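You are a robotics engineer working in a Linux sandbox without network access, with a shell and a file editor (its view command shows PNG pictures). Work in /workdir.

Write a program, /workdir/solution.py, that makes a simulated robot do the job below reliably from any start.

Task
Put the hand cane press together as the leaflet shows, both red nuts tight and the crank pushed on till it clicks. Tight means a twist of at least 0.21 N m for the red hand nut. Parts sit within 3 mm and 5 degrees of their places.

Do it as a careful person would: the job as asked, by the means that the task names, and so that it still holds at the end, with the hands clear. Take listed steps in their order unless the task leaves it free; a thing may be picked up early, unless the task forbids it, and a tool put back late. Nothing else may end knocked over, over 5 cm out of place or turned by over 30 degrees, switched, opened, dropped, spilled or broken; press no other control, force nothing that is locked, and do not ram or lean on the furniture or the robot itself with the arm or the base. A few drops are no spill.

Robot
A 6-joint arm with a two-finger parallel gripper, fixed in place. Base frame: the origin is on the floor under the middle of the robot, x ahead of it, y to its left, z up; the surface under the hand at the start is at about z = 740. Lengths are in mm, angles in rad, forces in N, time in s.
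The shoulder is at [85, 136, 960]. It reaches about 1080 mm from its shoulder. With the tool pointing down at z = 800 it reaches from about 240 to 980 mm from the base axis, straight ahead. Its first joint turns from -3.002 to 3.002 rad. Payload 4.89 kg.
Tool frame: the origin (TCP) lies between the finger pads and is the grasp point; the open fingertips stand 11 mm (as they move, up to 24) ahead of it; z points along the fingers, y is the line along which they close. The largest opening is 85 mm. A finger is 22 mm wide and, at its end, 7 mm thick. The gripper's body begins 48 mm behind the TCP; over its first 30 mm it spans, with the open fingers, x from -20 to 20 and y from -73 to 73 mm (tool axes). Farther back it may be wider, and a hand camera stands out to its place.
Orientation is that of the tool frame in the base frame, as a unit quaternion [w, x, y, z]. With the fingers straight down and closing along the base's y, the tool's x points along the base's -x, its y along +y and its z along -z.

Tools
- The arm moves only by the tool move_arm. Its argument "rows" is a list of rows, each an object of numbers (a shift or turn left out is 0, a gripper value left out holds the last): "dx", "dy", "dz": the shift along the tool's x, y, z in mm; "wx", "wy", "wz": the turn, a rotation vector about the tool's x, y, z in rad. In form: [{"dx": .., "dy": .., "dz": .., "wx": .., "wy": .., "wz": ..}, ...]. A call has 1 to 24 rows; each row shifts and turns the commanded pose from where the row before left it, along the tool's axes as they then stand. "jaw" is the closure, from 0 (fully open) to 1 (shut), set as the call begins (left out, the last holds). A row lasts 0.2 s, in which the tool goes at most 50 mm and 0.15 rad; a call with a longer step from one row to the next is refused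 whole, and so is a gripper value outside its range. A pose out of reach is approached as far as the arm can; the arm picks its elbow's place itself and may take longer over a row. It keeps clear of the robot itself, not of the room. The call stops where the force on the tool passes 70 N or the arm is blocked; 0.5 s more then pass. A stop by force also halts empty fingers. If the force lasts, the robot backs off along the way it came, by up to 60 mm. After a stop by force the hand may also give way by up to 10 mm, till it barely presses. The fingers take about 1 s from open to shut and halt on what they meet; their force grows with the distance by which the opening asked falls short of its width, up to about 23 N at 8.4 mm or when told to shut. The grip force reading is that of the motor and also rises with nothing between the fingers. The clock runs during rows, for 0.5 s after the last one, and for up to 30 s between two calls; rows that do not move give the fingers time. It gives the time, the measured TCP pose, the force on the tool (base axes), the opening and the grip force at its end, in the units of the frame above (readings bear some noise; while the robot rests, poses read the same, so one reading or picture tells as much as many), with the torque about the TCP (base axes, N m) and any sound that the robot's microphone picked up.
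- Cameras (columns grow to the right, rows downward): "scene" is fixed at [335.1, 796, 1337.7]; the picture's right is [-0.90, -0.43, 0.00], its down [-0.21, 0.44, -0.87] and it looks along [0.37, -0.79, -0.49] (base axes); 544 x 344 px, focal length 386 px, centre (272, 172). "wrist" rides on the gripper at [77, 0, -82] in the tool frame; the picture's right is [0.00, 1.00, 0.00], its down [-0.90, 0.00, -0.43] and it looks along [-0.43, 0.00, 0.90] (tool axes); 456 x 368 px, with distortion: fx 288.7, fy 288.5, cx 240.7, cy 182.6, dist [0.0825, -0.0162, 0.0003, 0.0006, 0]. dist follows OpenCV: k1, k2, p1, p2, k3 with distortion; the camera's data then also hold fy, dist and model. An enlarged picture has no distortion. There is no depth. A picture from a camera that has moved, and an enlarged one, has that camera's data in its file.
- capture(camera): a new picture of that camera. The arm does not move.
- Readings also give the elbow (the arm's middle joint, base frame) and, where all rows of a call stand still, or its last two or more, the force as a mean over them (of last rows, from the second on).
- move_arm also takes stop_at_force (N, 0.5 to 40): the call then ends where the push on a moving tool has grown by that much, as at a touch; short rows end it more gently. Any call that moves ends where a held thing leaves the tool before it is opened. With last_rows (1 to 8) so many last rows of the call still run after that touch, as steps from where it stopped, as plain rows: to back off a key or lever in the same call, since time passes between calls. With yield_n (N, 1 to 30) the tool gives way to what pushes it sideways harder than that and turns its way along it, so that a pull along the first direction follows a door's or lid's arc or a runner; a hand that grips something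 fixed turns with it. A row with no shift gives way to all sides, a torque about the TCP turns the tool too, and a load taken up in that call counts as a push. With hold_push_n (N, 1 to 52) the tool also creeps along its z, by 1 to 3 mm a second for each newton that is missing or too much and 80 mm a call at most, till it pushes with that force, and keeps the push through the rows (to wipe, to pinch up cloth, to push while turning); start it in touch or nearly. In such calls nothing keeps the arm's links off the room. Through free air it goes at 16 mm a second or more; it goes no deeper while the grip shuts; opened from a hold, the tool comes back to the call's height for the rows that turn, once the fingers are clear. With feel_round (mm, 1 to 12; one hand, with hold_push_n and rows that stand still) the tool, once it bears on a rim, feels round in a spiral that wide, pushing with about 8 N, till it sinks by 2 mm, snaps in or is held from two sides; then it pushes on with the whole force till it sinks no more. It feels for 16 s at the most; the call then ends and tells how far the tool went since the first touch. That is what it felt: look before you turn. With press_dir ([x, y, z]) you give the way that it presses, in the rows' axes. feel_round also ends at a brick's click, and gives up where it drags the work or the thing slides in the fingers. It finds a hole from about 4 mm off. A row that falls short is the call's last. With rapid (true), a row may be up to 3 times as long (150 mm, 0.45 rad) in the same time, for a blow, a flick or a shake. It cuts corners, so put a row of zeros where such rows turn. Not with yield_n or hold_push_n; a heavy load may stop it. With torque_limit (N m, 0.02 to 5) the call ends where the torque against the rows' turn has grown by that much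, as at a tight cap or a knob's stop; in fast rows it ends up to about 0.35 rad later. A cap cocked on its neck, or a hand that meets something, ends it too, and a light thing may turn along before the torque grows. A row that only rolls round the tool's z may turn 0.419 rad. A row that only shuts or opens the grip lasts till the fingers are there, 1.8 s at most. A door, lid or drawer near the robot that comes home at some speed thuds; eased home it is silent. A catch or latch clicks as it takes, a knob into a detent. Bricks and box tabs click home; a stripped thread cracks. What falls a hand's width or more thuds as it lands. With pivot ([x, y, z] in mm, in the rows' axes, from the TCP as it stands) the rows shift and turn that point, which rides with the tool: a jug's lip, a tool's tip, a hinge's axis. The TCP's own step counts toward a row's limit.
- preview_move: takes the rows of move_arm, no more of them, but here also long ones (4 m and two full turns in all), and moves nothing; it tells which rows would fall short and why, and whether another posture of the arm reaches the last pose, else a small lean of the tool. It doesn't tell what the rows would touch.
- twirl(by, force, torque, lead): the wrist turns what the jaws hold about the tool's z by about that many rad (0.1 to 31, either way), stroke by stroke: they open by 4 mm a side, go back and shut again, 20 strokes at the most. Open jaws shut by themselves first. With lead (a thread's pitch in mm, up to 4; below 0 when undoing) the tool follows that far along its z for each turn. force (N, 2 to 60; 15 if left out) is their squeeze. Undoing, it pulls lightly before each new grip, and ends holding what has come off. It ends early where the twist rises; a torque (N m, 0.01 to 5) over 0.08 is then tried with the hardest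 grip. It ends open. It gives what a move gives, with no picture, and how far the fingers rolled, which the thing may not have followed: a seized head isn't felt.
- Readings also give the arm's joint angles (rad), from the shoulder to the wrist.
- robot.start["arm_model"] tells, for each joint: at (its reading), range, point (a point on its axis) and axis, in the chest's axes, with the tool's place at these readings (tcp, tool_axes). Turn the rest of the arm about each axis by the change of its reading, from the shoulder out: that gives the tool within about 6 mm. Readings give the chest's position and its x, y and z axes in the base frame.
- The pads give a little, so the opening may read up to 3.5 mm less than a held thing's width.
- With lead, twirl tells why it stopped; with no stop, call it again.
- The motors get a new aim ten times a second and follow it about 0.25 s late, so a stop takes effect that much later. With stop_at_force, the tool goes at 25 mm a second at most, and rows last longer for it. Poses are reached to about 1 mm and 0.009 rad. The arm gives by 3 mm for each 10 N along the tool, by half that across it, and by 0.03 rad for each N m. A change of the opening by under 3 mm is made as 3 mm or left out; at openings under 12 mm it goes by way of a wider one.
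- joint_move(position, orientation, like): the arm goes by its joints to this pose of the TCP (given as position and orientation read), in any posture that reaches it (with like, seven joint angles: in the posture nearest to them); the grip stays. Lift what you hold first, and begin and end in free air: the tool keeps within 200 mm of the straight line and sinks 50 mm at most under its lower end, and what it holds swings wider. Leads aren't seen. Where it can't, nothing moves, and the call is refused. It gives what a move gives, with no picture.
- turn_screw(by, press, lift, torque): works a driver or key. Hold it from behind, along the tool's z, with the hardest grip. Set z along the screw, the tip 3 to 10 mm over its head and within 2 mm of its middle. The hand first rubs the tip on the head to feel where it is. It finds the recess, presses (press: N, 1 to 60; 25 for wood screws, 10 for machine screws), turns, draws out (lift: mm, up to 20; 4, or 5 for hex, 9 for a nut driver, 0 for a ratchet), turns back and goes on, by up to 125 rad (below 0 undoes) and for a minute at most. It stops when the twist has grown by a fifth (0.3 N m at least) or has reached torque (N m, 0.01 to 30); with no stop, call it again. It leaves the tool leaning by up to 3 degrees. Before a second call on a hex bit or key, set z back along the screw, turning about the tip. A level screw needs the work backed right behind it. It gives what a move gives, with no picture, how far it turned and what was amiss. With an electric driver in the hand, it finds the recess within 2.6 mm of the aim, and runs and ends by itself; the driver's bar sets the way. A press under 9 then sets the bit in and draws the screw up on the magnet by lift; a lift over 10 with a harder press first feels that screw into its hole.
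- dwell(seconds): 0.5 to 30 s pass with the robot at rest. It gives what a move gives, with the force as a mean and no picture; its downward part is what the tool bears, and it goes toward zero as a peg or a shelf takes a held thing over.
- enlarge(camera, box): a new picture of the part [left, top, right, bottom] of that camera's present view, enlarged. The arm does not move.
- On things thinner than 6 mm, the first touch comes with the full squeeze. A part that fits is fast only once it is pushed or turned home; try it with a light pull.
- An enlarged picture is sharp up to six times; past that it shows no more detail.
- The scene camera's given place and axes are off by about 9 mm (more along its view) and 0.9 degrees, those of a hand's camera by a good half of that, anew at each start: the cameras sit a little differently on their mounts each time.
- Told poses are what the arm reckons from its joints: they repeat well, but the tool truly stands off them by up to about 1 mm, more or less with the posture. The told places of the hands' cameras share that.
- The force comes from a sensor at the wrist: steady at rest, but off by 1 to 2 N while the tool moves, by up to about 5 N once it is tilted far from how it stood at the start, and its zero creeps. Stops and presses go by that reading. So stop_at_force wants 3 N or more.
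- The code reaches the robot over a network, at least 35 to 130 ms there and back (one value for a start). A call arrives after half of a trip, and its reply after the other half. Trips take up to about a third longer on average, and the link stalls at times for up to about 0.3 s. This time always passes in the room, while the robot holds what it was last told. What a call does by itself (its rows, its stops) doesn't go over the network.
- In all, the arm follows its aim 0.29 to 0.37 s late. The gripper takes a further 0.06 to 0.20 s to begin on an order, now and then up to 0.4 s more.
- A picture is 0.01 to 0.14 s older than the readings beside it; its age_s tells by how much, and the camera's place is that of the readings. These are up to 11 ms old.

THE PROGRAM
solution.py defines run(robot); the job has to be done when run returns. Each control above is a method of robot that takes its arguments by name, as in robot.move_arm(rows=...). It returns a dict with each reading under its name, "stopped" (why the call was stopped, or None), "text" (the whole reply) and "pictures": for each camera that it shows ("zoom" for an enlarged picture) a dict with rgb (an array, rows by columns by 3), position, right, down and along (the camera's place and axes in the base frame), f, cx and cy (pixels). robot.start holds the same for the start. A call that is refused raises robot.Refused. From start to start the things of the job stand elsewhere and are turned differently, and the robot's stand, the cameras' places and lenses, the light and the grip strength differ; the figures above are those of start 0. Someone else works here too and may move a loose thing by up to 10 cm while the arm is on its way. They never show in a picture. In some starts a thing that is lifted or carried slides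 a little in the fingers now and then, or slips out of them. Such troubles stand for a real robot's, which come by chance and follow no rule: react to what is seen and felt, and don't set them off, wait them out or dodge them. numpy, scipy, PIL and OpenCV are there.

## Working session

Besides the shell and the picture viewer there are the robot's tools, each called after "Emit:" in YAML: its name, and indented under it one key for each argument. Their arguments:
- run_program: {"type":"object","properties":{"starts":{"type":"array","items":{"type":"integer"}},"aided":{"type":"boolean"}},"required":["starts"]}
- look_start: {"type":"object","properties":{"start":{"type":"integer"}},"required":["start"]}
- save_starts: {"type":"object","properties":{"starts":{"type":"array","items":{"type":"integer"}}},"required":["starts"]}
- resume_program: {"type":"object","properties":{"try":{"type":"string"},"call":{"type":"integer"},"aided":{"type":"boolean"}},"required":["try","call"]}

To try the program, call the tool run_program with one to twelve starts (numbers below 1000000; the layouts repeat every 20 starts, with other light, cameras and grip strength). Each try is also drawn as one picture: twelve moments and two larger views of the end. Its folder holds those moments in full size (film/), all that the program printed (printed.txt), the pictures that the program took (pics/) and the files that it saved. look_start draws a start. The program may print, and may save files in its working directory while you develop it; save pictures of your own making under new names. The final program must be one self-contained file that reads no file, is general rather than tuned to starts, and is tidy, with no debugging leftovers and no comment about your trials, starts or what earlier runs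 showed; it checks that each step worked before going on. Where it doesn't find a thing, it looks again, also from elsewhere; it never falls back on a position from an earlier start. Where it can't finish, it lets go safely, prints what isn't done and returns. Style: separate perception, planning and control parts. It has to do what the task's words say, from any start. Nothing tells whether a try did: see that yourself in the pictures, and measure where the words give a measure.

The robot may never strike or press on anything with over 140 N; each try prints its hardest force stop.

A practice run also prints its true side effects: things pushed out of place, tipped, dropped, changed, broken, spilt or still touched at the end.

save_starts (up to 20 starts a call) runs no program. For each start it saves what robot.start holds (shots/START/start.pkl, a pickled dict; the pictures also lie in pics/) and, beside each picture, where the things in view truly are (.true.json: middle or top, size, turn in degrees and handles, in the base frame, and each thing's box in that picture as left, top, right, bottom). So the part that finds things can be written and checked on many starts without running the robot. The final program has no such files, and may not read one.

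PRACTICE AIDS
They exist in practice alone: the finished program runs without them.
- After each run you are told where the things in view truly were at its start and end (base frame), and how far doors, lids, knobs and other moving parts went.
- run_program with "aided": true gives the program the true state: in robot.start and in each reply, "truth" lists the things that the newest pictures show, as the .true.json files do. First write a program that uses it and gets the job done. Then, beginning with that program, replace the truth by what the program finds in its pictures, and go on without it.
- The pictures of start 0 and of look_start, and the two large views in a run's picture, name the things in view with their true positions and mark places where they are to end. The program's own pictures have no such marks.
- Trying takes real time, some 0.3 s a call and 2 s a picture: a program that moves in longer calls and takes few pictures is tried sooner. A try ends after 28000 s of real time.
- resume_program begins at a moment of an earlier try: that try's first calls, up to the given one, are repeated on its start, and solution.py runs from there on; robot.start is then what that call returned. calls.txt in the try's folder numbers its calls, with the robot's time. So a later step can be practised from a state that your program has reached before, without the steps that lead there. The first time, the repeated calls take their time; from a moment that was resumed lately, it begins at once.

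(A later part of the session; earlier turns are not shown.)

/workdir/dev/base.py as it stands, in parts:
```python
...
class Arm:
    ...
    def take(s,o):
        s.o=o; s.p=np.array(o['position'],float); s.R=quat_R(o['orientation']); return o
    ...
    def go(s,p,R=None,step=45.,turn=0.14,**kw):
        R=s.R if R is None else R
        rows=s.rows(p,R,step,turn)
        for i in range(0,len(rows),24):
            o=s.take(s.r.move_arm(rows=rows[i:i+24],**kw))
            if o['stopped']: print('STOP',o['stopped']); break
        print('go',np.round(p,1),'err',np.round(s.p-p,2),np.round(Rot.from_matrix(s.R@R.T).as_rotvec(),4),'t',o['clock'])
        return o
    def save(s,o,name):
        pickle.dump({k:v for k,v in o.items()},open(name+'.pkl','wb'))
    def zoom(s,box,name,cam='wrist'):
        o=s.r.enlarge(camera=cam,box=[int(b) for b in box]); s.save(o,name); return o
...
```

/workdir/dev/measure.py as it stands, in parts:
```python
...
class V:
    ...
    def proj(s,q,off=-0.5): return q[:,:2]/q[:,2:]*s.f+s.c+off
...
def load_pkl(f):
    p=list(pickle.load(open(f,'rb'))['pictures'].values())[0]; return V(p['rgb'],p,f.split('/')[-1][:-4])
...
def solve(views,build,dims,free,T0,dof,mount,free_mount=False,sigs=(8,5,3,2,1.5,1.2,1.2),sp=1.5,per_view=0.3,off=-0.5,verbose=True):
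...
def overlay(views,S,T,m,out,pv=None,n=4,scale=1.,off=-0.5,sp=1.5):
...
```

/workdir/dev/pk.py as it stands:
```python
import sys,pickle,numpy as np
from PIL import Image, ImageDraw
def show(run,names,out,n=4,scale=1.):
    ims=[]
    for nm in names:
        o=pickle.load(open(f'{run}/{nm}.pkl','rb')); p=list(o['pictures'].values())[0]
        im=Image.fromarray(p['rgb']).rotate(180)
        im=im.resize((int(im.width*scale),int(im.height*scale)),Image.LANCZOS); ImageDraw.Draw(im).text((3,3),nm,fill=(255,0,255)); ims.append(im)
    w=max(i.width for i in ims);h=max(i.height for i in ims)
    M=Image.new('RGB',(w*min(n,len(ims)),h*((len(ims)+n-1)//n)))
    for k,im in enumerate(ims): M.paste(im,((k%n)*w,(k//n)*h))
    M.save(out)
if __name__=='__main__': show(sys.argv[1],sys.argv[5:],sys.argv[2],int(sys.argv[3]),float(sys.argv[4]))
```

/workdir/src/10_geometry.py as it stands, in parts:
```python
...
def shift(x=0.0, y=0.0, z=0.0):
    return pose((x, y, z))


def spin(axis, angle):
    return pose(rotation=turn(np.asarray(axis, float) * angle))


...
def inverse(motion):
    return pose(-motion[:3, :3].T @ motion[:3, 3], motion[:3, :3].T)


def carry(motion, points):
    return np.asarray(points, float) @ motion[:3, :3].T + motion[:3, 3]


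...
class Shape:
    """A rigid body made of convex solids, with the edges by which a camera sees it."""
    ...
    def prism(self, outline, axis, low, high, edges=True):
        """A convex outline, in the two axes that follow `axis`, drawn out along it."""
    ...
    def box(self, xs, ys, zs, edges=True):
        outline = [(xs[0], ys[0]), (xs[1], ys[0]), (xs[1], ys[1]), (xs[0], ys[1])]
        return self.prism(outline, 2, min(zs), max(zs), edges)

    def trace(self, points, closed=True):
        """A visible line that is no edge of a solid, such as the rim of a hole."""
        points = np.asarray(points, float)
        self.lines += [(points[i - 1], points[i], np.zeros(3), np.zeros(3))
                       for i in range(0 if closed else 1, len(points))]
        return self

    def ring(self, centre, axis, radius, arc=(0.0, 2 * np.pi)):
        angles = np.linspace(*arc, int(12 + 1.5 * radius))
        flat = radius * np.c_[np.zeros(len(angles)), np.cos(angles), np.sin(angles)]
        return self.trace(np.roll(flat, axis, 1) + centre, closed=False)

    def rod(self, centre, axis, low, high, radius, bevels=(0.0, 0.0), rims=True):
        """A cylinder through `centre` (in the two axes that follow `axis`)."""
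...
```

View /workdir/v/a.png

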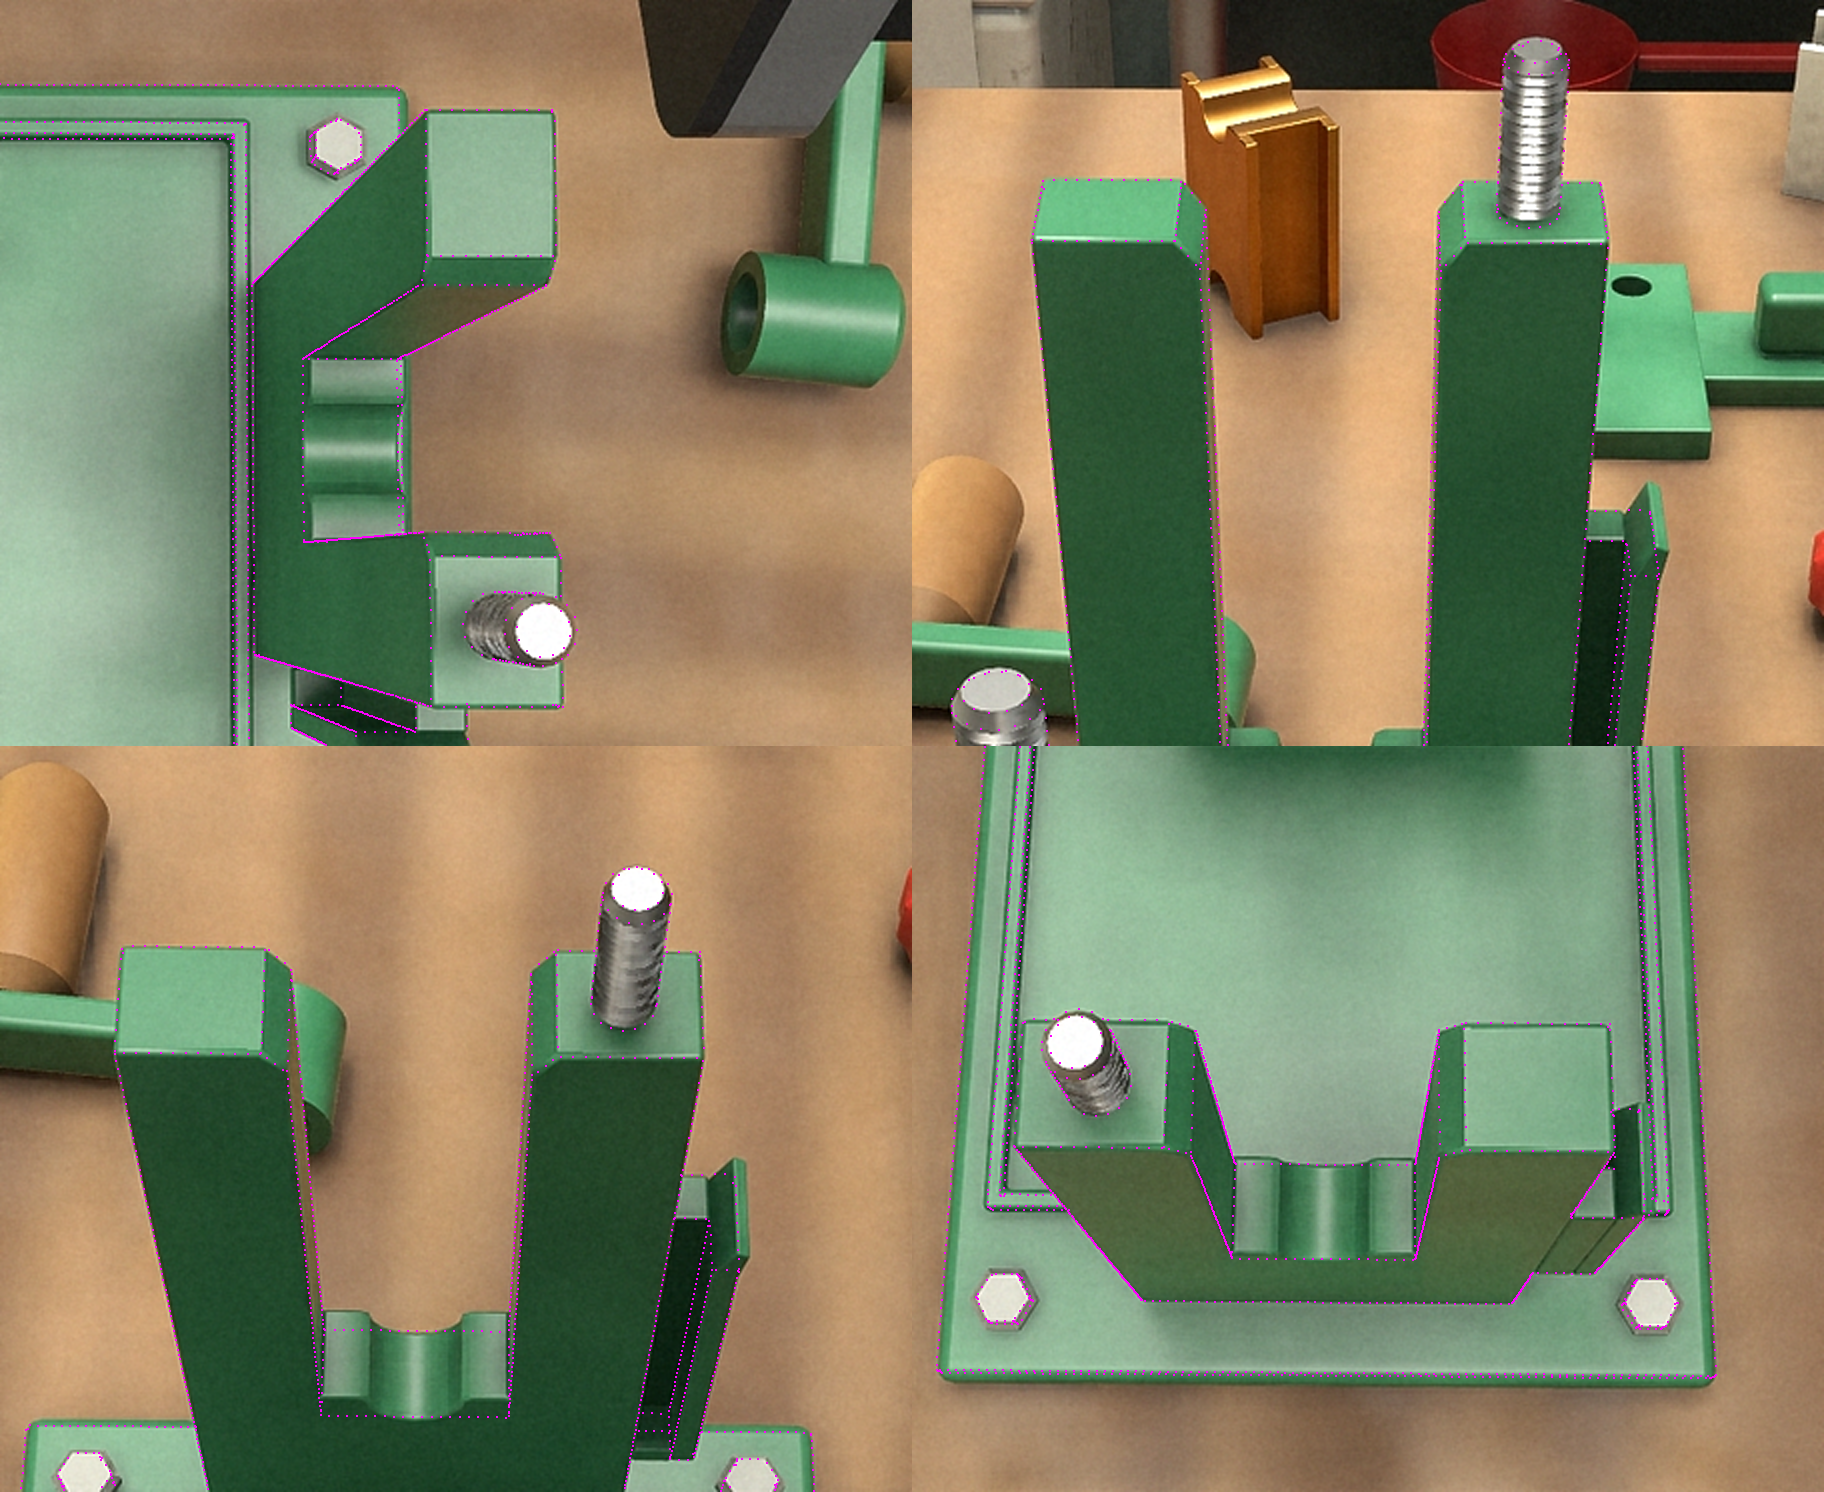

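```bash
cd /workdir && cat > dev/m_parts.py <<'EOF'
exec(open('/workdir/dev/measure.py').read())
m=pickle.load(open('dev/frame2.pkl','rb'))[1]
R='/workdir/runs/005_start0/'
def L(*n): return [load_pkl(R+k+'.pkl') for k in n]
def at(x,y,deg,z=740): return shift(x,y,z)@spin(Z,np.radians(deg))
def bearing(d):
    S=Shape(); g=type('o',(),d)
    S.box((-g.t,g.t),(-g.b,g.b),(g.z0,g.h))
    for s in (-1,1):
        for t in (-1,1): S.box(sorted((s*g.fi,s*g.t)),sorted((t*g.b,t*g.w)),(g.z0,g.h))
        S.ring((s*g.t,0,g.n0),0,g.nr,(0.4,np.pi-0.4))
        if g.topn: S.ring((s*g.t,0,g.n1),0,g.nr,(np.pi+0.4,2*np.pi-0.4))
    return S
def nut(d):
    S=Shape(); g=type('o',(),d)
    S.rod((0,0),2,g.z1,g.h,g.r,(0,g.bev),rims=False); S.rod((0,0),2,0,g.z1,g.r0); S.ring((0,0,g.h),2,g.hole); S.ring((0,0,g.z1),2,g.r); return S
def roller(d):
    S=Shape(); g=type('o',(),d)
    S.rod((0,0),1,-g.L,g.L,g.r,(g.bev,g.bev)); S.rod((0,0),1,g.L,g.g0,g.sr); S.rod((0,0),1,g.g0,g.g1,g.gr)
    if g.long:
        S.rod((0,0),1,-g.c0,-g.L,g.sr); S.rod((0,0),1,-g.c1,-g.c0,g.cr,(g.cb,g.cb)); S.rod((0,0),1,-g.e,-g.c1,g.er,(g.eb,0))
    else: S.rod((0,0),1,-g.e,-g.L,g.sr,(g.eb,0))
    return S
def rr(a,b,r):
    t=np.linspace(0,np.pi/2,5); return np.vstack([np.c_[sx*(a-r)+r*np.cos(t+k*np.pi/2),sy*(b-r)+r*np.sin(t+k*np.pi/2)] for k,(sx,sy) in enumerate([(1,1),(-1,1),(-1,-1),(1,-1)])])
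def pan(d):
    S=Shape(); g=type('o',(),d)
    S.prism(rr(g.a,g.b,g.r),2,g.z0,g.h); S.trace(np.c_[rr(g.a-g.w,g.b-g.w,g.r-g.w),np.full(20,g.h)]); return S
def sieve(d):
    S=Shape(); g=type('o',(),d)
    S.box((-g.a,g.a),(-g.b,g.b),(g.z0,g.z1))
    for s in(-1,1):
        S.box((-g.ta,g.ta),sorted((s*g.t0,s*g.t1)),(g.z1,g.h))
        S.box(sorted((s*(g.f1-3),s*g.f1)),(-g.fl,g.fl),(0,g.z0))
    return S
def bridge(d):
    S=Shape(); g=type('o',(),d)
    S.box((-g.e0,g.e0),(-g.w,g.w),(0,g.t)); S.box((-g.rl,g.rl),(-g.rw,g.rw),(g.t,g.h))
    for s in(-1,1):
        S.box(sorted((s*g.e0,s*g.e1)),(-g.b,g.b),(0,g.t)); S.ring((s*g.hx,-s*g.hy,g.t),2,g.hr)
    return S
def crank(d):
    S=Shape(); g=type('o',(),d)
    S.rod((0,0),1,-g.hl,0,g.hr,(g.hb,0)); S.ring((0,0,0),1,g.bore)
    S.box((g.hr-2,g.al),(-g.a1,-g.a0),(-g.aw,g.aw)); S.rod((0,g.arm),1,-g.w1,-g.w0,g.wr,(g.wb,g.wb)); return S
def guard(d):
    S=Shape(); g=type('o',(),d)
    S.box((-g.a,g.a),(-g.t,g.t),(g.z0,g.h))
    S.box((-g.sa,g.sa),(-g.sb,g.sb),(0,g.sz))
    for s in(-1,1):
        S.ring((0,s*g.t,g.hz),1,g.hr); S.box((-g.sa,g.sa),sorted((s*g.j0,s*g.j1)),(g.sz,g.jz))
    return S
J={
'bronze':(L('bronze0','bronze1','bronze2','bronze3'),bearing,dict(t=11.5,b=14.5,z0=0,h=50,fi=8.7,w=20,n0=0,n1=50,nr=7,topn=1),at(612,-110,-92),(0,1,5),['topn']),
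'nylon':(L('nylon0','nylon1','nylon2','nylon3'),bearing,dict(t=11.5,b=14.5,z0=0,h=40,fi=8.7,w=20,n0=0,n1=50,nr=7,topn=0),at(644,-9,1),(0,1,5),['topn','n1']),
'nut':(L('nut0','nut1','nut2'),nut,dict(z1=7,h=20,r=15.5,bev=1.7,r0=9,hole=4.3),at(627,176,0),(0,1),[]),
'long':(L('roll0','roll1','roll2','roll3','rollA','rollA1','rollA2','rollB','rollB1','rollB2','rollC'),roller,dict(L=50,r=23,bev=2,g0=75,g1=89,gr=24,sr=6,long=1,c0=76,c1=80,cr=10,cb=1.2,e=98,er=5.5,eb=1.5),at(641,319,-8,780)@shift(0,4.5,0),(0,1,2,5),['long']),
'short':(L('roll0','roll1','roll2','roll3','rollB'),roller,dict(L=50,r=23,bev=2,g0=75,g1=89,gr=24,sr=6,long=0,e=73,eb=1.5),at(726,319,-8,780)@shift(0,-8,0),(0,1,2,5),['long']),
'pan':(L('pan0','pan1','pan2'),pan,dict(a=48,b=62,r=9,z0=0,h=26,w=1.2),at(879,195,-59),(0,1,5),[]),
'sieve':(L('sieve0','sieve1','sieve2','sieve3'),sieve,dict(a=43,b=57,z0=14,z1=16,ta=15,t0=49,t1=52,h=36,f1=38,fl=50),at(908,368,-42),(0,1,5),[]),
'bridge':(L('bridge0','bridge1','bridge2','bridge3'),bridge,dict(e0=48,e1=76,w=15,t=8,rl=35,rw=7,h=24,b=37,hx=62,hy=26,hr=5),at(658,-303,0),(0,1,5),[]),
'crank':(L('crank0','crank1','crank2','crank3'),crank,dict(hl=26,hr=12,hb=2,bore=7,al=66,a0=17,a1=25,aw=7,arm=56,w0=26,w1=76,wr=11.5,wb=3),at(844,-194,-145+180-38,752)@shift(-28,38,0),(0,1,2,5),[]),
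'guard':(L('guard0','guard1','guard2','guard3'),guard,dict(a=61,t=2,z0=6,h=92,sa=45,sb=20,sz=6,hz=49,hr=15,j0=2.5,j1=12,jz=26),at(1018,-278,-126),(0,1,5),[]),
}
if __name__=='__main__':
  ims=[]
  for k in sys.argv[2:]:
    vs,b,d,T,dof,fix=J[k]; pv=None; print('==',k)
    if sys.argv[1]=='fit':
        free=[q for q in d if q not in fix]
        T,_,_,pv=solve(vs,b,d,[],T,dof,m,sigs=(8,6,4),sp=1,per_view=0.05,verbose=False)
        T,_,d,pv=solve(vs,b,d,free,T,dof,m,sigs=(8,6,5,4,3,2,2,1.5,1.5,1.2),sp=0.7,per_view=0.15)
    sel=list(range(len(vs)))[:4] if k!='long' else [0,5,6,10]
    overlay([vs[i] for i in sel],b(d),T,m,'v/t.png',None if pv is None else pv[sel],sp=0.8); ims.append(np.array(Image.open('v/t.png')))
  Image.fromarray(np.vstack(ims)).save('v/a.png')
EOF
python3 dev/m_parts.py show long sieve crank guard
```

```text
== long
== sieve
== crank
== guard
```

View /workdir/v/a.png

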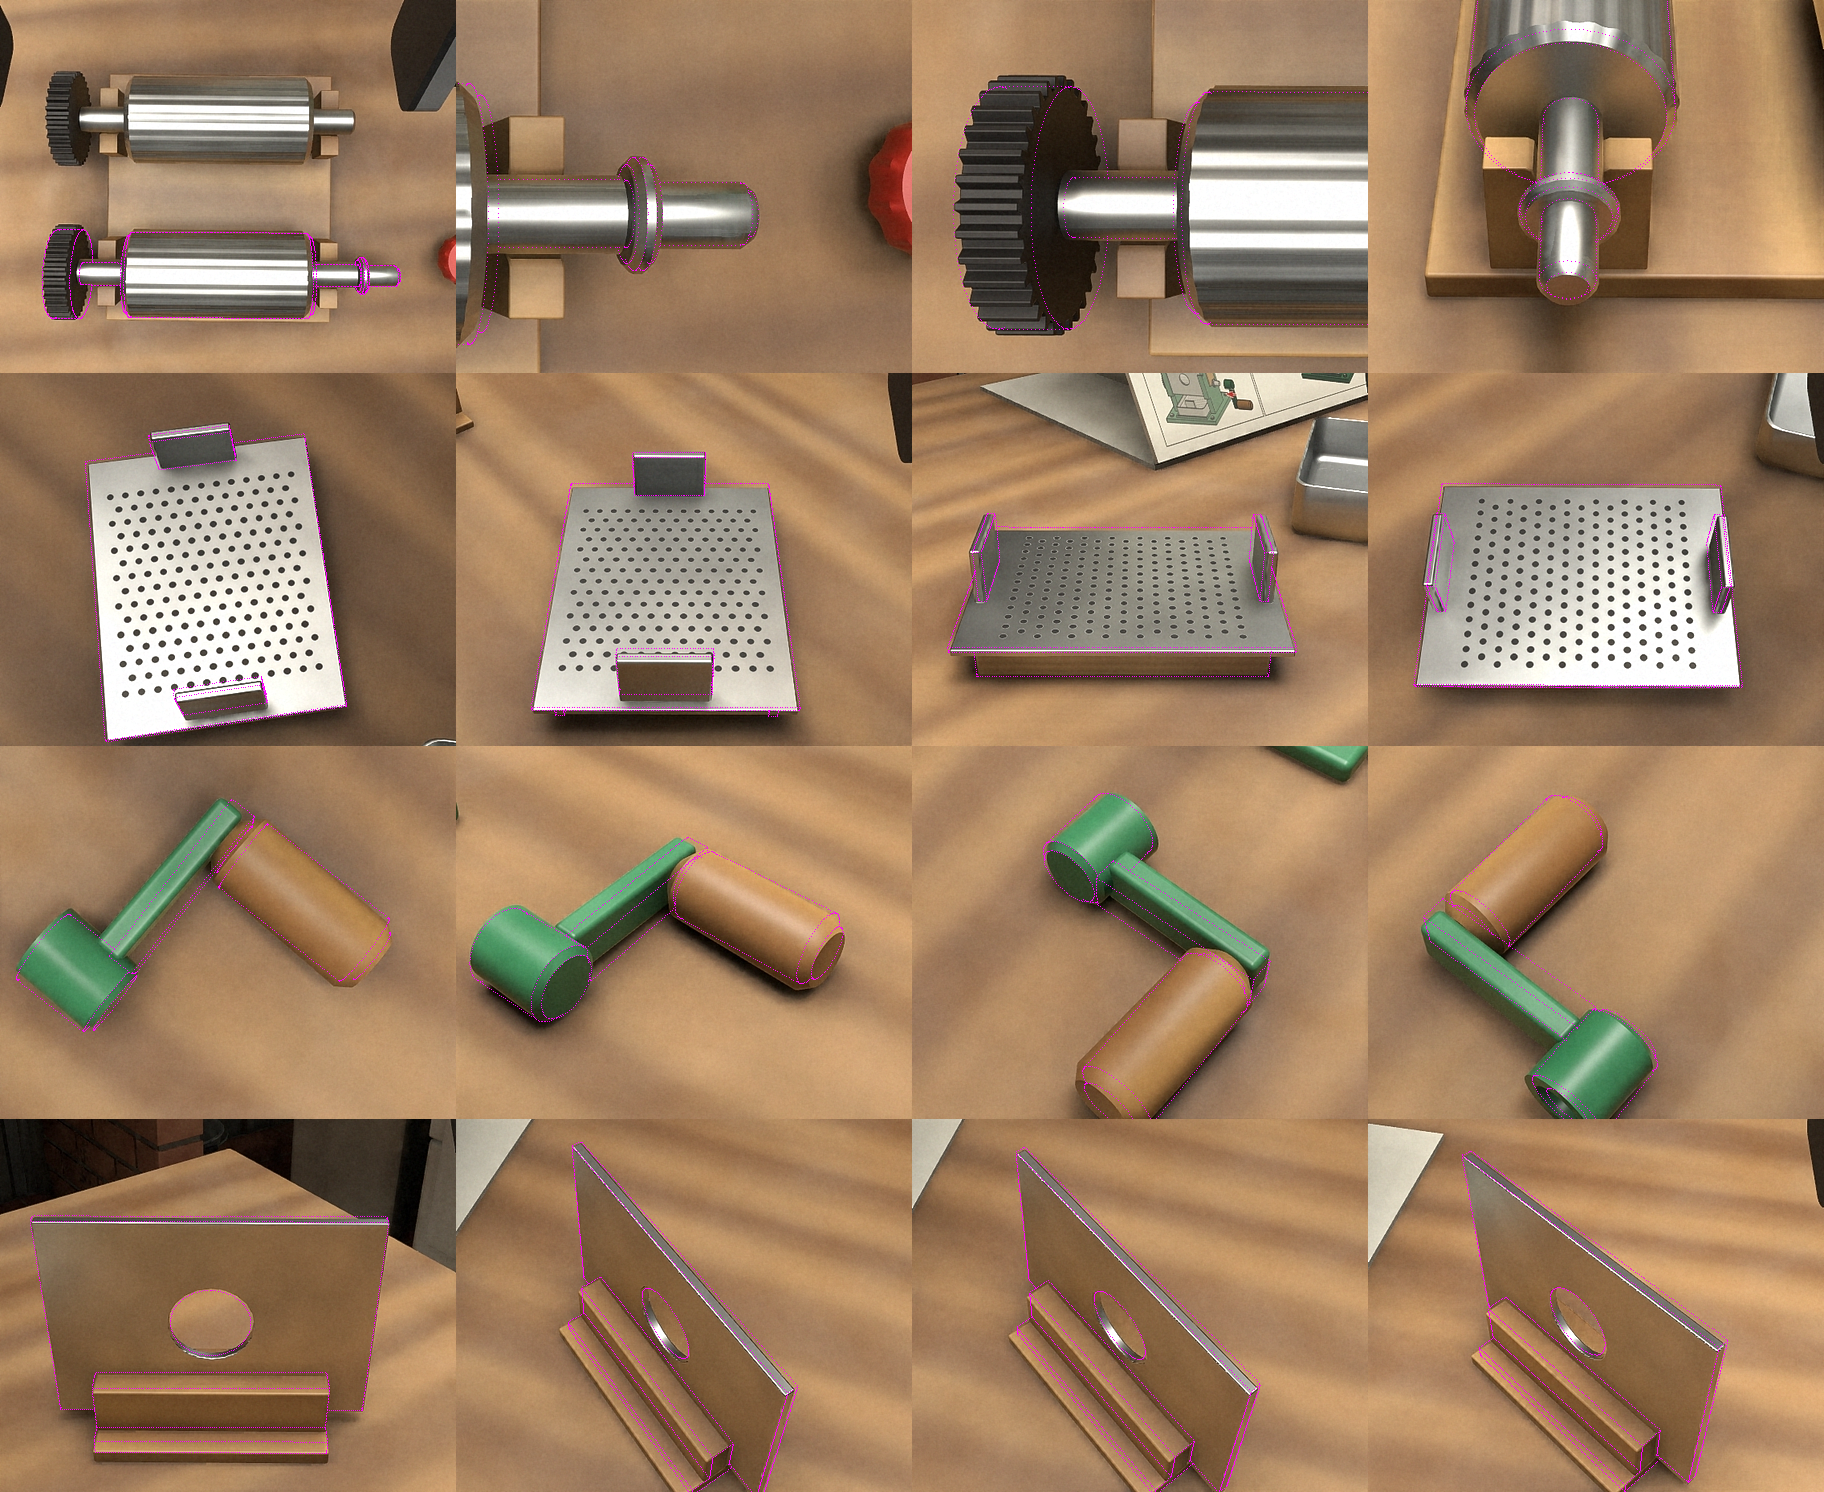

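```bash
cd /workdir && sed -i 's/a0=17,a1=25,aw=7,arm=56,w0=26,w1=76,wr=11.5/a0=15,a1=23,aw=7,arm=56,w0=24,w1=76,wr=12/; s/g0=75,g1=89,gr=24,sr=6,long=1/g0=76,g1=90,gr=26,sr=6,long=1/; s/g0=75,g1=89,gr=24,sr=6,long=0/g0=76,g1=90,gr=26,sr=6,long=0/' dev/m_parts.py && python3 dev/m_parts.py fit long short sieve pan bridge 2>&1 | cut -c1-400;  python3 dev/m_parts.py fit bronze nylon nut crank guard 2>&1 | cut -c1-400
```

```text
== long
Traceback (most recent call last):
  File "/workdir/dev/m_parts.py", line 72, in <module>
    T,_,d,pv=solve(vs,b,d,free,T,dof,m,sigs=(8,6,5,4,3,2,2,1.5,1.5,1.2),sp=0.7,per_view=0.15)
             ~~~~~^^^^^^^^^^^^^^^^^^^^^^^^^^^^^^^^^^^^^^^^^^^^^^^^^^^^^^^^^^^^^^^^^^^^^^^^^^^
  File "<string>", line 61, in solve
  File "<string>", line 43, in pts
IndexError: index 508 is out of bounds for axis 0 with size 508
== bronze
n 2478 inl 0.7 med 0.431
pose [ 611.7  -110.35  740.  ] [ -0.    -0.   -92.34] mount [-5.21  5.11 -3.84] [-0.00453 -0.00201 -0.00343]
{'t': 11.32, 'b': 14.24, 'z0': -0.27, 'h': 49.34, 'fi': 8.85, 'w': 19.94, 'n0': -0.83, 'n1': 49.7, 'nr': 7.79}
per view rms [0.01 0.02 0.01] [0.02 0.02 0.01]
== nylon
n 2206 inl 0.82 med 0.251
pose [644.04  -9.38 740.  ] [0.   0.   1.43] mount [-5.21  5.11 -3.84] [-0.00453 -0.00201 -0.00343]
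{'t': 11.54, 'b': 14.46, 'z0': 0.27, 'h': 39.53, 'fi': 8.58, 'w': 19.88, 'n0': -0.65, 'nr': 7.91}
per view rms [0.07 0.04 0.06] [0.12 0.06 0.1 ]
== nut
n 783 inl 0.81 med 0.19
pose [626.42 176.21 740.  ] [0. 0. 0.] mount [-5.21  5.11 -3.84] [-0.00453 -0.00201 -0.00343]
{'z1': 7.74, 'h': 19.8, 'r': 15.88, 'bev': 1.83, 'r0': 9.24, 'hole': 4.37}
per view rms [0.11 0.04 0.01] [0.14 0.06 0.01]
== crank
Traceback (most recent call last):
  File "/workdir/dev/m_parts.py", line 72, in <module>
    T,_,d,pv=solve(vs,b,d,free,T,dof,m,sigs=(8,6,5,4,3,2,2,1.5,1.5,1.2),sp=0.7,per_view=0.15)
             ~~~~~^^^^^^^^^^^^^^^^^^^^^^^^^^^^^^^^^^^^^^^^^^^^^^^^^^^^^^^^^^^^^^^^^^^^^^^^^^^
  File "<string>", line 61, in solve
  File "<string>", line 43, in pts
IndexError: index 222 is out of bounds for axis 0 with size 222
```

```bash
cd /workdir && sed -i 's/int(12 + 1.5 \* radius))/25)/' src/10_geometry.py && python3 dev/m_parts.py fit crank guard pan bridge 2>&1 | cut -c1-400 | sed 's/mount.*//';  python3 dev/m_parts.py fit short long sieve crank 2>&1 | cut -c1-400| sed 's/mount.*//'
```

```text
== crank
n 3620 inl 0.77 med 0.248
pose [ 819.82 -153.15  751.43] [ 0.   0.  -5.6] 
{'hl': 27.05, 'hr': 11.99, 'hb': 1.99, 'bore': 11.97, 'al': 63.41, 'a0': 12.8, 'a1': 20.28, 'aw': 7.77, 'arm': 55.91, 'w0': 23.01, 'w1': 76.12, 'wr': 12.02, 'wb': 3.03}
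per view rms [0.1  0.07 0.05] [0.16 0.1  0.09]
== guard
n 6617 inl 0.93 med 0.148
pose [1017.4  -277.96  740.  ] [  -0.     -0.   -126.54] 
{'a': 60.89, 't': 2.0, 'z0': 5.94, 'h': 91.29, 'sa': 44.72, 'sb': 24.95, 'sz': 5.43, 'hz': 48.55, 'hr': 16.26, 'j0': 3.41, 'j1': 13.84, 'jz': 25.06}
per view rms [0.06 0.04 0.07] [0.07 0.07 0.09]
== pan
n 4069 inl 0.88 med 0.122
pose [878.84 194.54 740.  ] [  0.    0.  -58.9] 
{'a': 47.38, 'b': 61.0, 'r': 6.91, 'z0': -1.57, 'h': 24.08, 'w': -0.01}
per view rms [0.16 0.06 0.08] [0.21 0.08 0.1 ]
== bridge
n 5855 inl 0.86 med 0.268
pose [ 657.59 -302.77  740.  ] [ 0.    0.   -0.32] 
{'e0': 48.08, 'e1': 75.7, 'w': 14.62, 't': 7.6, 'rl': 34.45, 'rw': 5.65, 'h': 23.62, 'b': 36.72, 'hx': 61.88, 'hy': 26.13, 'hr': 4.89}
per view rms [0.07 0.1  0.06] [0.11 0.17 0.11]
== short
n 5827 inl 0.81 med 0.28
pose [725.35 311.91 779.61] [ 0.    0.   -8.22] 
{'L': 48.9, 'r': 23.8, 'bev': 2.87, 'g0': 76.61, 'g1': 87.28, 'gr': 25.73, 'sr': 6.9, 'e': 72.52, 'eb': -0.05}
per view rms [0.06 0.11 0.04] [0.1  0.17 0.06]
== long
n 11892 inl 0.77 med 0.323
pose [642.1  323.94 779.35] [ 0.    0.   -8.25] 
{'L': 48.93, 'r': 23.97, 'bev': 2.97, 'g0': 76.61, 'g1': 87.32, 'gr': 25.81, 'sr': 5.17, 'c0': 76.33, 'c1': 80.93, 'cr': 10.46, 'cb': 1.52, 'e': 98.89, 'er': 5.99, 'eb': 1.61}
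per view rms [0.12 0.13 0.05] [0.23 0.19 0.12]
== sieve
n 6034 inl 0.41 med 0.691
pose [908.04 367.8  740.  ] [  0.     0.   -42.15] 
{'a': 42.5, 'b': 56.58, 'z0': 14.52, 'z1': 14.15, 'ta': 14.94, 't0': 50.61, 't1': 53.34, 'h': 35.15, 'f1': 37.2, 'fl': 49.83}
per view rms [0.07 0.05 0.06] [0.09 0.08 0.1 ]
== crank
n 3620 inl 0.77 med 0.248
pose [ 819.82 -153.15  751.43] [ 0.   0.  -5.6] 
{'hl': 27.05, 'hr': 11.99, 'hb': 1.99, 'bore': 11.97, 'al': 63.41, 'a0': 12.8, 'a1': 20.28, 'aw': 7.77, 'arm': 55.91, 'w0': 23.01, 'w1': 76.12, 'wr': 12.02, 'wb': 3.03}
per view rms [0.1  0.07 0.05] [0.16 0.1  0.09]
```

View /workdir/v/a.png

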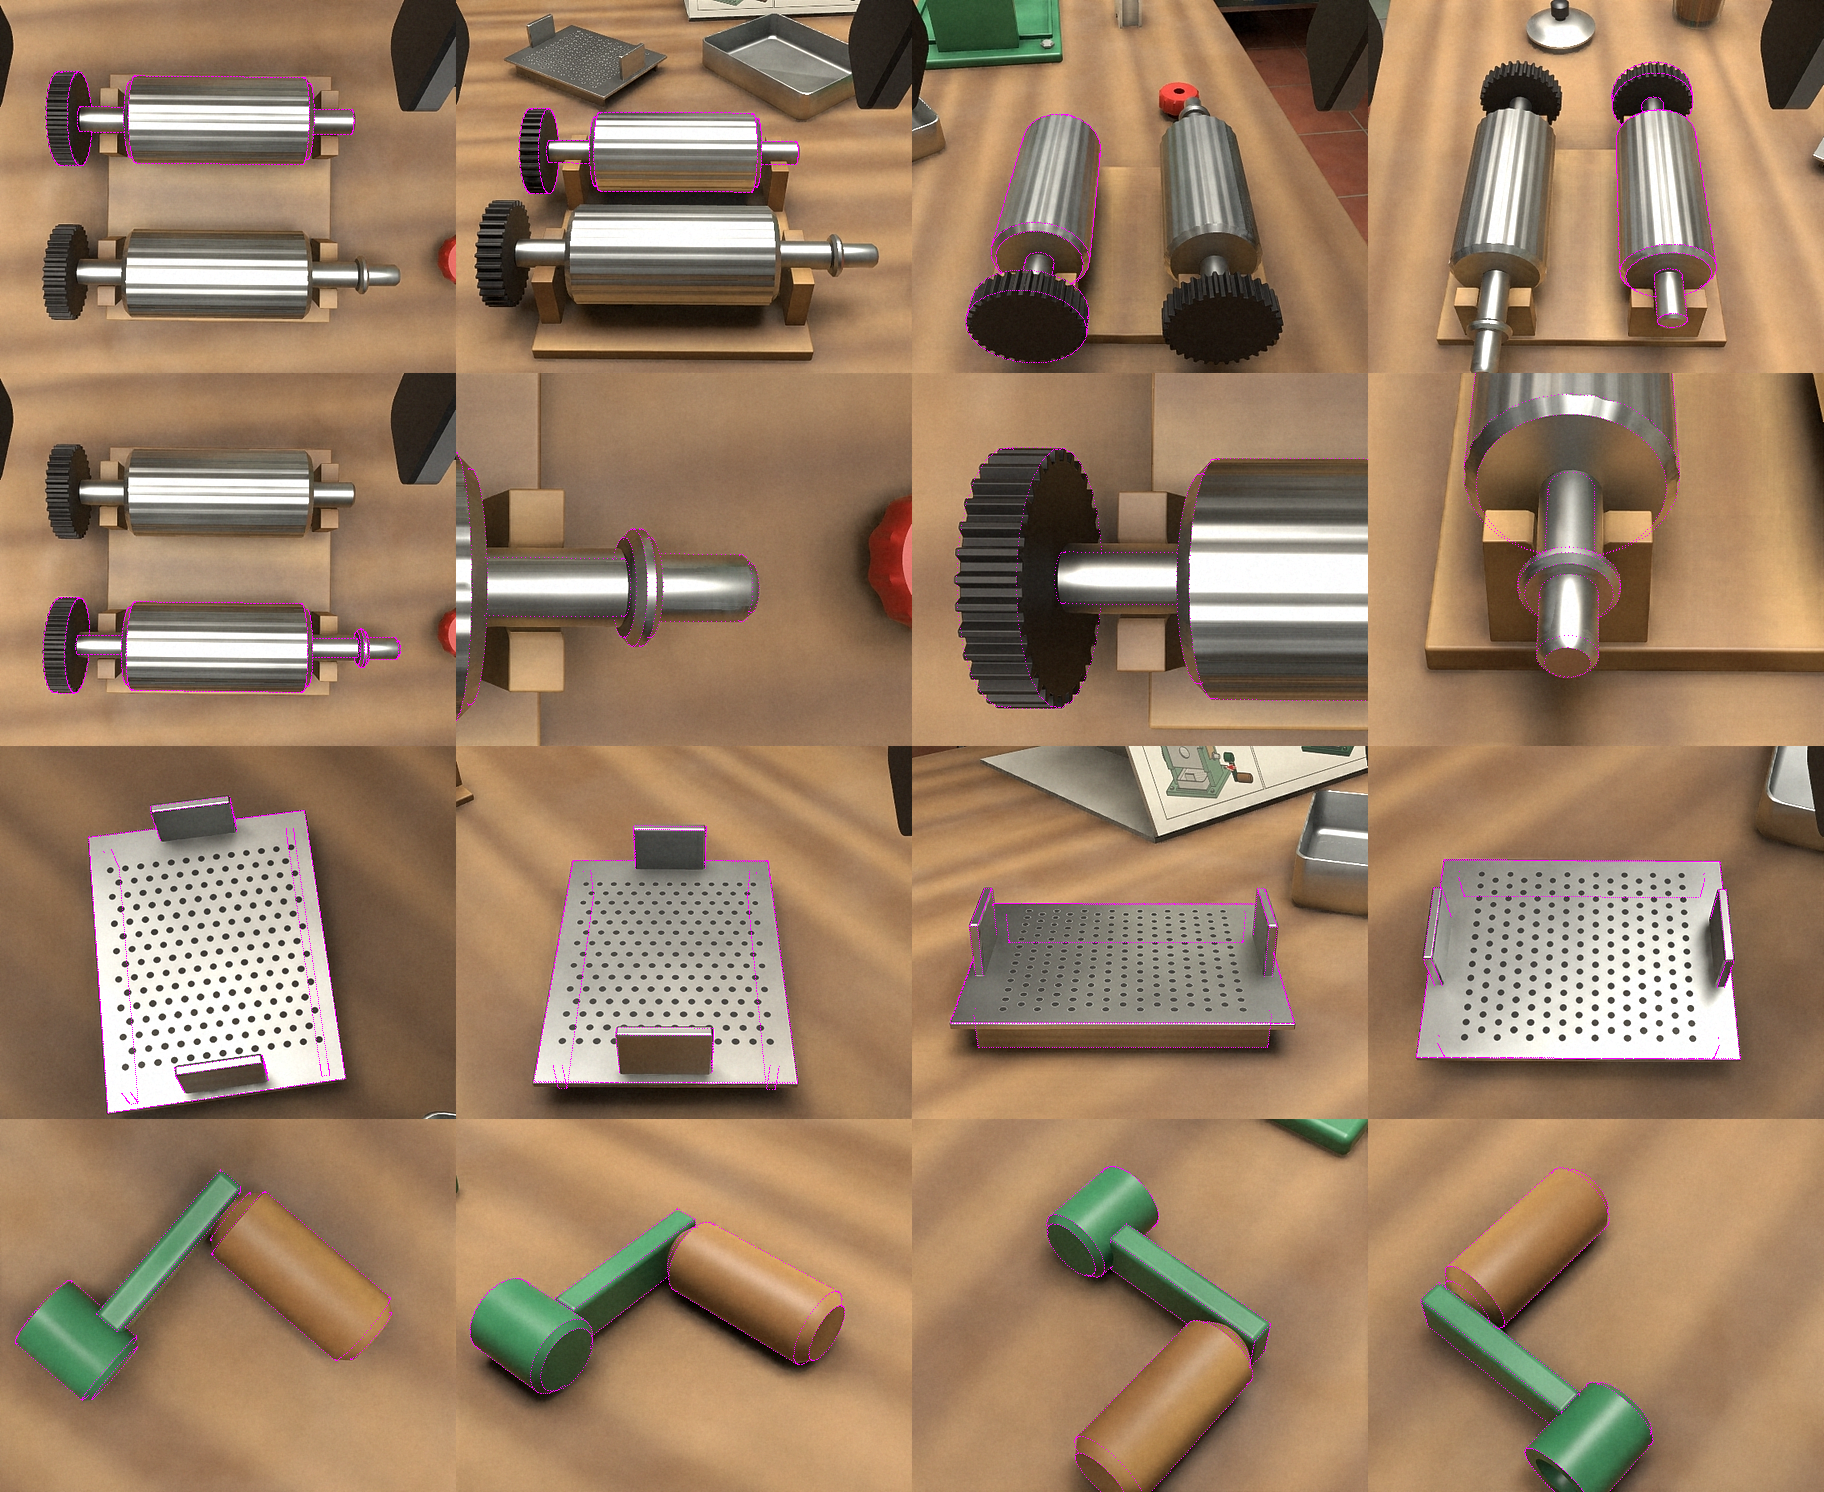

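```bash
cd /workdir && cat > dev/e4.py <<'EOF'
def run(robot):
    a=Arm(robot); s=robot.start['pictures']['scene']
    P=s['position']+430*s['along']+70*s['down']
    for nm,R in (('side',np.stack([s['right'],np.cross(s['down'],s['right']),s['down']],1)),('front',np.stack([-s['along'],np.cross(s['down'],-s['along']),s['down']],1))):
        R=Rot.from_matrix(R).as_matrix()
        a.go(P,R); a.go(P,R)
        for k,j in enumerate((0,0.2,0.43,0.6,0.73,0.88,1)):
            o=a.take(robot.move_arm(rows=[{}]*6,jaw=j)); print(nm,j,o['gripper_width'],o['grasp_force'],o['contact_force'],o['position'],o['clock'])
            if k in (0,2,4,6):
                a.zoom([150,95,394,262],f'{nm}{k}','scene')
                if nm=='side': a.zoom([60,120,420,368],f'w{k}')
    # does a call start from the commanded pose or from the measured one?
    for i in range(6):
        o=a.take(robot.move_arm(rows=[dict(dx=0.3)])); print(np.round(a.R.T@(a.p-P),2))
    for i in range(3):
        o=a.take(robot.dwell(seconds=0.5)); print('dwell',np.round(a.R.T@(a.p-P),2))
    print(o['text'])
    print(robot.preview_move(rows=[dict(dx=900)]))
EOF
cat dev/base.py dev/e4.py > solution.py
```

```text
(no output)
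```

Emit:
run_program:
  starts: [0]
  aided: true

```text
start 0: the program ran to its end; ended at 50 s after 40 calls; force stops 0; side effects: none; picture: runs/006_start0/film.png
truly, at the start (base frame, mm): juice pan middle [879.0, 195.0, 753.0], turned -59.0 degrees; juice sieve middle [908.0, 368.0, 758.0], turned -42.0 degrees; long-shaft roller middle [641.0, 319.0, 780.0], turned 172.0 degrees; short-shaft roller middle [726.0, 319.0, 780.0], turned 172.0 degrees; bronze bearing middle [809.0, -340.0, 765.0], turned 25.0 degrees; nylon bearing middle [644.0, -9.0, 760.0], turned 1.0 degrees; bronze bearing middle [612.0, -110.0, 765.0], turned -92.0 degrees; nylon bearing middle [653.0, -394.0, 760.0], turned 71.0 degrees; top bridge middle [658.0, -303.0, 752.0], turned 180.0 degrees; feed guard middle [1018.0, -278.0, 789.0], turned -126.0 degrees; red hand nut middle [627.0, 176.0, 750.0], turned -70.0 degrees; red hand nut middle [676.0, -205.0, 750.0], turned -8.0 degrees; hand crank middle [844.0, -194.0, 752.0], turned -145.0 degrees
truly, at the end (base frame, mm): juice pan middle [879.0, 195.0, 753.0], turned -59.0 degrees; juice sieve middle [908.0, 368.0, 758.0], turned -42.0 degrees; long-shaft roller middle [641.0, 319.0, 780.0], turned 172.0 degrees; short-shaft roller middle [726.0, 319.0, 780.0], turned 172.0 degrees; nylon bearing middle [644.0, -9.0, 760.0], turned 1.0 degrees; bronze bearing middle [612.0, -110.0, 765.0], turned -92.0 degrees; nylon bearing middle [653.0, -394.0, 760.0], turned 71.0 degrees; top bridge middle [658.0, -303.0, 752.0], turned 180.0 degrees; feed guard middle [1018.0, -278.0, 789.0], turned -126.0 degrees; filter press middle [640.0, 620.0, 757.0], turned -90.0 degrees; filter lid middle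 [690.0, 530.0, 755.0], turned -90.0 degrees; roller cradle middle [683.0, 318.0, 760.0], turned -98.0 degrees; small glass of tea middle [810.0, 540.0, 774.0], turned -90.0 degrees
 from here)', 'would fall short': 'row 1 (row 1: joint 3 at its end (1 is at the shoulder); short by 501.0 mm and 0.0 rad; no clear posture reaches the last pose from here)', 'truth': [{'name': 'juice pan', 'centre': [879.0, 195.0, 753.0], 'size': [96.0, 124.0, 26.0], 'yaw': -59.0, 'tilt': 0, 'foot_top_z': [740.0, 766.0]}, {'name': 'juice sieve', 'centre': [908.0, 368.0, 758.0], 'size': [86.0, 114.0, 36.0], 'yaw': -42.0, 'tilt': 0, 'foot_top_z': [740.0, 776.0]}, {'name': 'long-shaft roller', 'centre': [641.0, 319.0, 780.0], 'size': [49.0, 49.0, 187.0], 'yaw': 172.0, 'tilt': 90, 'foot_top_z': [753.0, 806.0]}, {'name': 'short-shaft roller', 'centre': [726.0, 319.0, 780.0], 'size': [49.0, 49.0, 162.0], 'yaw': 172.0, 'tilt': 90, 'foot_top_z': [753.0, 806.0]}, {'name': 'bronze bearing', 'centre': [809.0, -340.0, 765.0], 'size': [23.0, 40.0, 50.0], 'yaw': 25.0, 'tilt': 0, 'foot_top_z': [740.0, 790.0]}, {'name': 'nylon bearing', 'centre': [644.0, -9.0, 760.0], 'size': [23.0, 40.0, 40.0], 'yaw': 1.0, 'tilt': 0, 'foot_top_z': [740.0, 780.0]}, {'name': 'bronze bearing', 'centre': [612.0, -110.0, 765.0], 'size': [23.0, 40.0, 50.0], 'yaw': -92.0, 'tilt': 0, 'foot_top_z': [740.0, 790.0]}, {'name': 'nylon bearing', 'centre': [653.0, -394.0, 760.0], 'size': [23.0, 40.0, 40.0], 'yaw': 71.0, 'tilt': 0, 'foot_top_z': [740.0, 780.0]}, {'name': 'top bridge', 'centre': [658.0, -303.0, 752.0], 'size': [152.0, 74.0, 24.0], 'yaw': 180.0, 'tilt': 0, 'foot_top_z': [740.0, 764.0]}, {'name': 'feed guard', 'centre': [1018.0, -278.0, 789.0], 'size': [122.0, 4.0, 86.0], 'yaw': -126.0, 'tilt': 0, 'foot_top_z': [746.0, 832.0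]}, {'name': 'red hand nut', 'centre': [627.0, 176.0, 750.0], 'size': [32.0, 32.0, 20.0], 'yaw': -70.0, 'tilt': 0, 'foot_top_z': [740.0, 760.0]}, {'name': 'red hand nut', 'centre': [676.0, -205.0, 750.0], 'size': [32.0, 32.0, 20.0], 'yaw': -8.0, 'tilt': 0, 'foot_top_z': [740.0, 760.0]}, {'name': 'hand crank', 'centre': [844.0, -194.0, 752.0], 'size': [24.0, 80.0, 76.0], 'yaw': -145.0, 'tilt': 90, 'foot_top_z': [740.0, 764.0]}, {'name': 'filter lid', 'centre': [690.0, 530.0, 755.0], 'size': [58.0, 58.0, 31.0], 'yaw': -90.0, 'tilt': 0, 'foot_top_z': [740.0, 771.0]}, {'name': 'roller cradle', 'centre': [683.0, 318.0, 760.0], 'size': [136.0, 150.0, 40.0], 'yaw': -98.0, 'tilt': 0, 'foot_top_z': [740.0, 780.0]}, {'name': 'small glass of tea', 'centre': [810.0, 540.0, 774.0], 'size': [51.0, 51.0, 68.0], 'yaw': -90.0, 'tilt': 0, 'foot_top_z': [740.0, 808.0]}], 'pictures': {}}
```

```bash
cd /workdir && cut -c1-200 runs/006_start0/printed.txt | head -45; cat > dev/t2.py <<'EOF'
exec(open('/workdir/dev/measure.py').read())
R='/workdir/runs/006_start0/'
ims=[]
for nm in ('side0','side4','front0','front2','front4','front6'):
    o=pickle.load(open(R+nm+'.pkl','rb')); v=load_pkl(R+nm+'.pkl')
    s=pickle.load(open('shots/0/start.pkl','rb'))['pictures']['scene']
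    P=s['position']+430*s['along']+70*s['down']
    u,w=np.meshgrid(np.arange(-110,110,1/2.7),np.arange(-150,40,1/2.7))
    pts=P+u[...,None]*s['right']+w[...,None]*s['down']
    uv=v.proj(carry(inverse(v.T),pts.reshape(-1,3))).reshape(*u.shape,2).astype(np.float32)
    im=cv2.remap((255*(v.rgb/255.)**0.55).astype(np.uint8),uv[...,0],uv[...,1],cv2.INTER_CUBIC)
    for g in range(-100,110,20):
        x=int((g+110)*2.7); im[::4,x]=(255,255,0); cv2.putText(im,str(g),(x,10),0,0.35,(255,0,255))
    for g in range(-140,40,20):
        y=int((g+150)*2.7); im[y,::4]=(255,255,0); cv2.putText(im,str(g),(0,y),0,0.35,(255,0,255))
    ims.append(im)
Image.fromarray(np.vstack([np.hstack(ims[:3]),np.hstack(ims[3:])])).save('v/a.png')
EOF
python3 dev/t2.py; python3 dev/pk.py runs/006_start0 v/b.png 4 1 w0 w2 w4 w6
```

```text
go [ 480.9  488.1 1066.1] err [-0.15  0.07  0.37] [-0.0005  0.0035 -0.0017] t 3.1
go [ 480.9  488.1 1066.1] err [ 0.35 -0.13 -0.43] [-0.0005  0.0035 -0.0017] t 4.0
side 0 85.2 0.0 [0.8, 0.4, -1.2] [481.3, 488.0, 1065.7] 5.9
side 0.2 68.4 0.1 [1.1, 0.0, -1.5] [481.2, 487.9, 1065.7] 8.3
side 0.43 48.4 0.1 [1.0, 0.0, -1.3] [481.2, 487.9, 1065.7] 10.6
side 0.6 34.0 0.0 [0.9, 0.1, -1.4] [481.2, 487.9, 1065.7] 13.0
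side 0.73 23.2 0.1 [1.0, 0.1, -1.0] [481.2, 487.9, 1065.7] 15.3
side 0.88 10.0 0.0 [0.9, 0.0, -1.3] [481.2, 487.9, 1065.7] 17.8
side 1 0.0 17.6 [0.9, 0.1, -1.3] [481.2, 487.9, 1065.7] 20.1
go [ 480.9  488.1 1066.1] err [ 0.75 -0.03  0.07] [-0.0025  0.004   0.0023] t 23.3
go [ 480.9  488.1 1066.1] err [ 0.65 -0.03  0.07] [-0.0009  0.003   0.0019] t 24.2
front 0 85.2 0.1 [0.7, 0.7, -1.6] [480.9, 487.7, 1066.0] 27.4
front 0.2 68.4 0.1 [0.6, 0.9, -1.4] [480.9, 487.7, 1066.0] 29.7
front 0.43 48.4 0.0 [0.8, 0.6, -1.5] [480.9, 487.8, 1066.0] 32.0
front 0.6 34.4 0.1 [0.8, 0.8, -1.3] [480.9, 487.8, 1066.0] 34.4
front 0.73 23.2 0.0 [0.6, 0.6, -1.7] [480.9, 487.8, 1066.0] 37.1
front 0.88 10.4 0.1 [1.0, 0.8, -1.3] [480.9, 487.7, 1066.0] 39.3
front 1 0.0 17.0 [0.8, 0.9, -1.5] [480.9, 487.7, 1066.0] 41.6
[ 0.55 -0.02  0.11]
[ 0.47 -0.06  0.07]
[ 0.55 -0.02  0.11]
[ 0.55 -0.02  0.11]
[ 1.39 -0.08  0.71]
[ 1.39 -0.08  0.71]
dwell [ 1.31 -0.13  0.66]
dwell [ 1.43 -0.18  0.73]
dwell [ 1.31 -0.13  0.66]
clock: 50.2
position: [480.2, 489.4, 1066.2]
orientation: [-0.215, 0.517, 0.818, 0.134]
contact_force: [0.4, 0.6, -1.3]
mean force: [0.34, 0.32, -1.48]
moment: [0.0, 0.12, 0.08]
gripper_width: 0.0
grasp_force: 17.1
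joint angles: [0.459, 0.265, 0.0, 1.545, 1.817, 1.059, 1.588]
elbow: [157.0, 56.1, 1369.9]
chest position: [-0.1, -0.1, 959.8]
chest axes: [[1.0, 0.0, 0.0], [0.0, 1.0, 0.0], [0.0, 0.0, 1.0]]
{'stopped': None, 'text': 'would fall short: row 1 (row 1: joint 3 at its end (1 is at the shoulder); short by 501.0 mm and 0.0 rad; no clear posture reaches the last pose from here)', 'would fall sho
```

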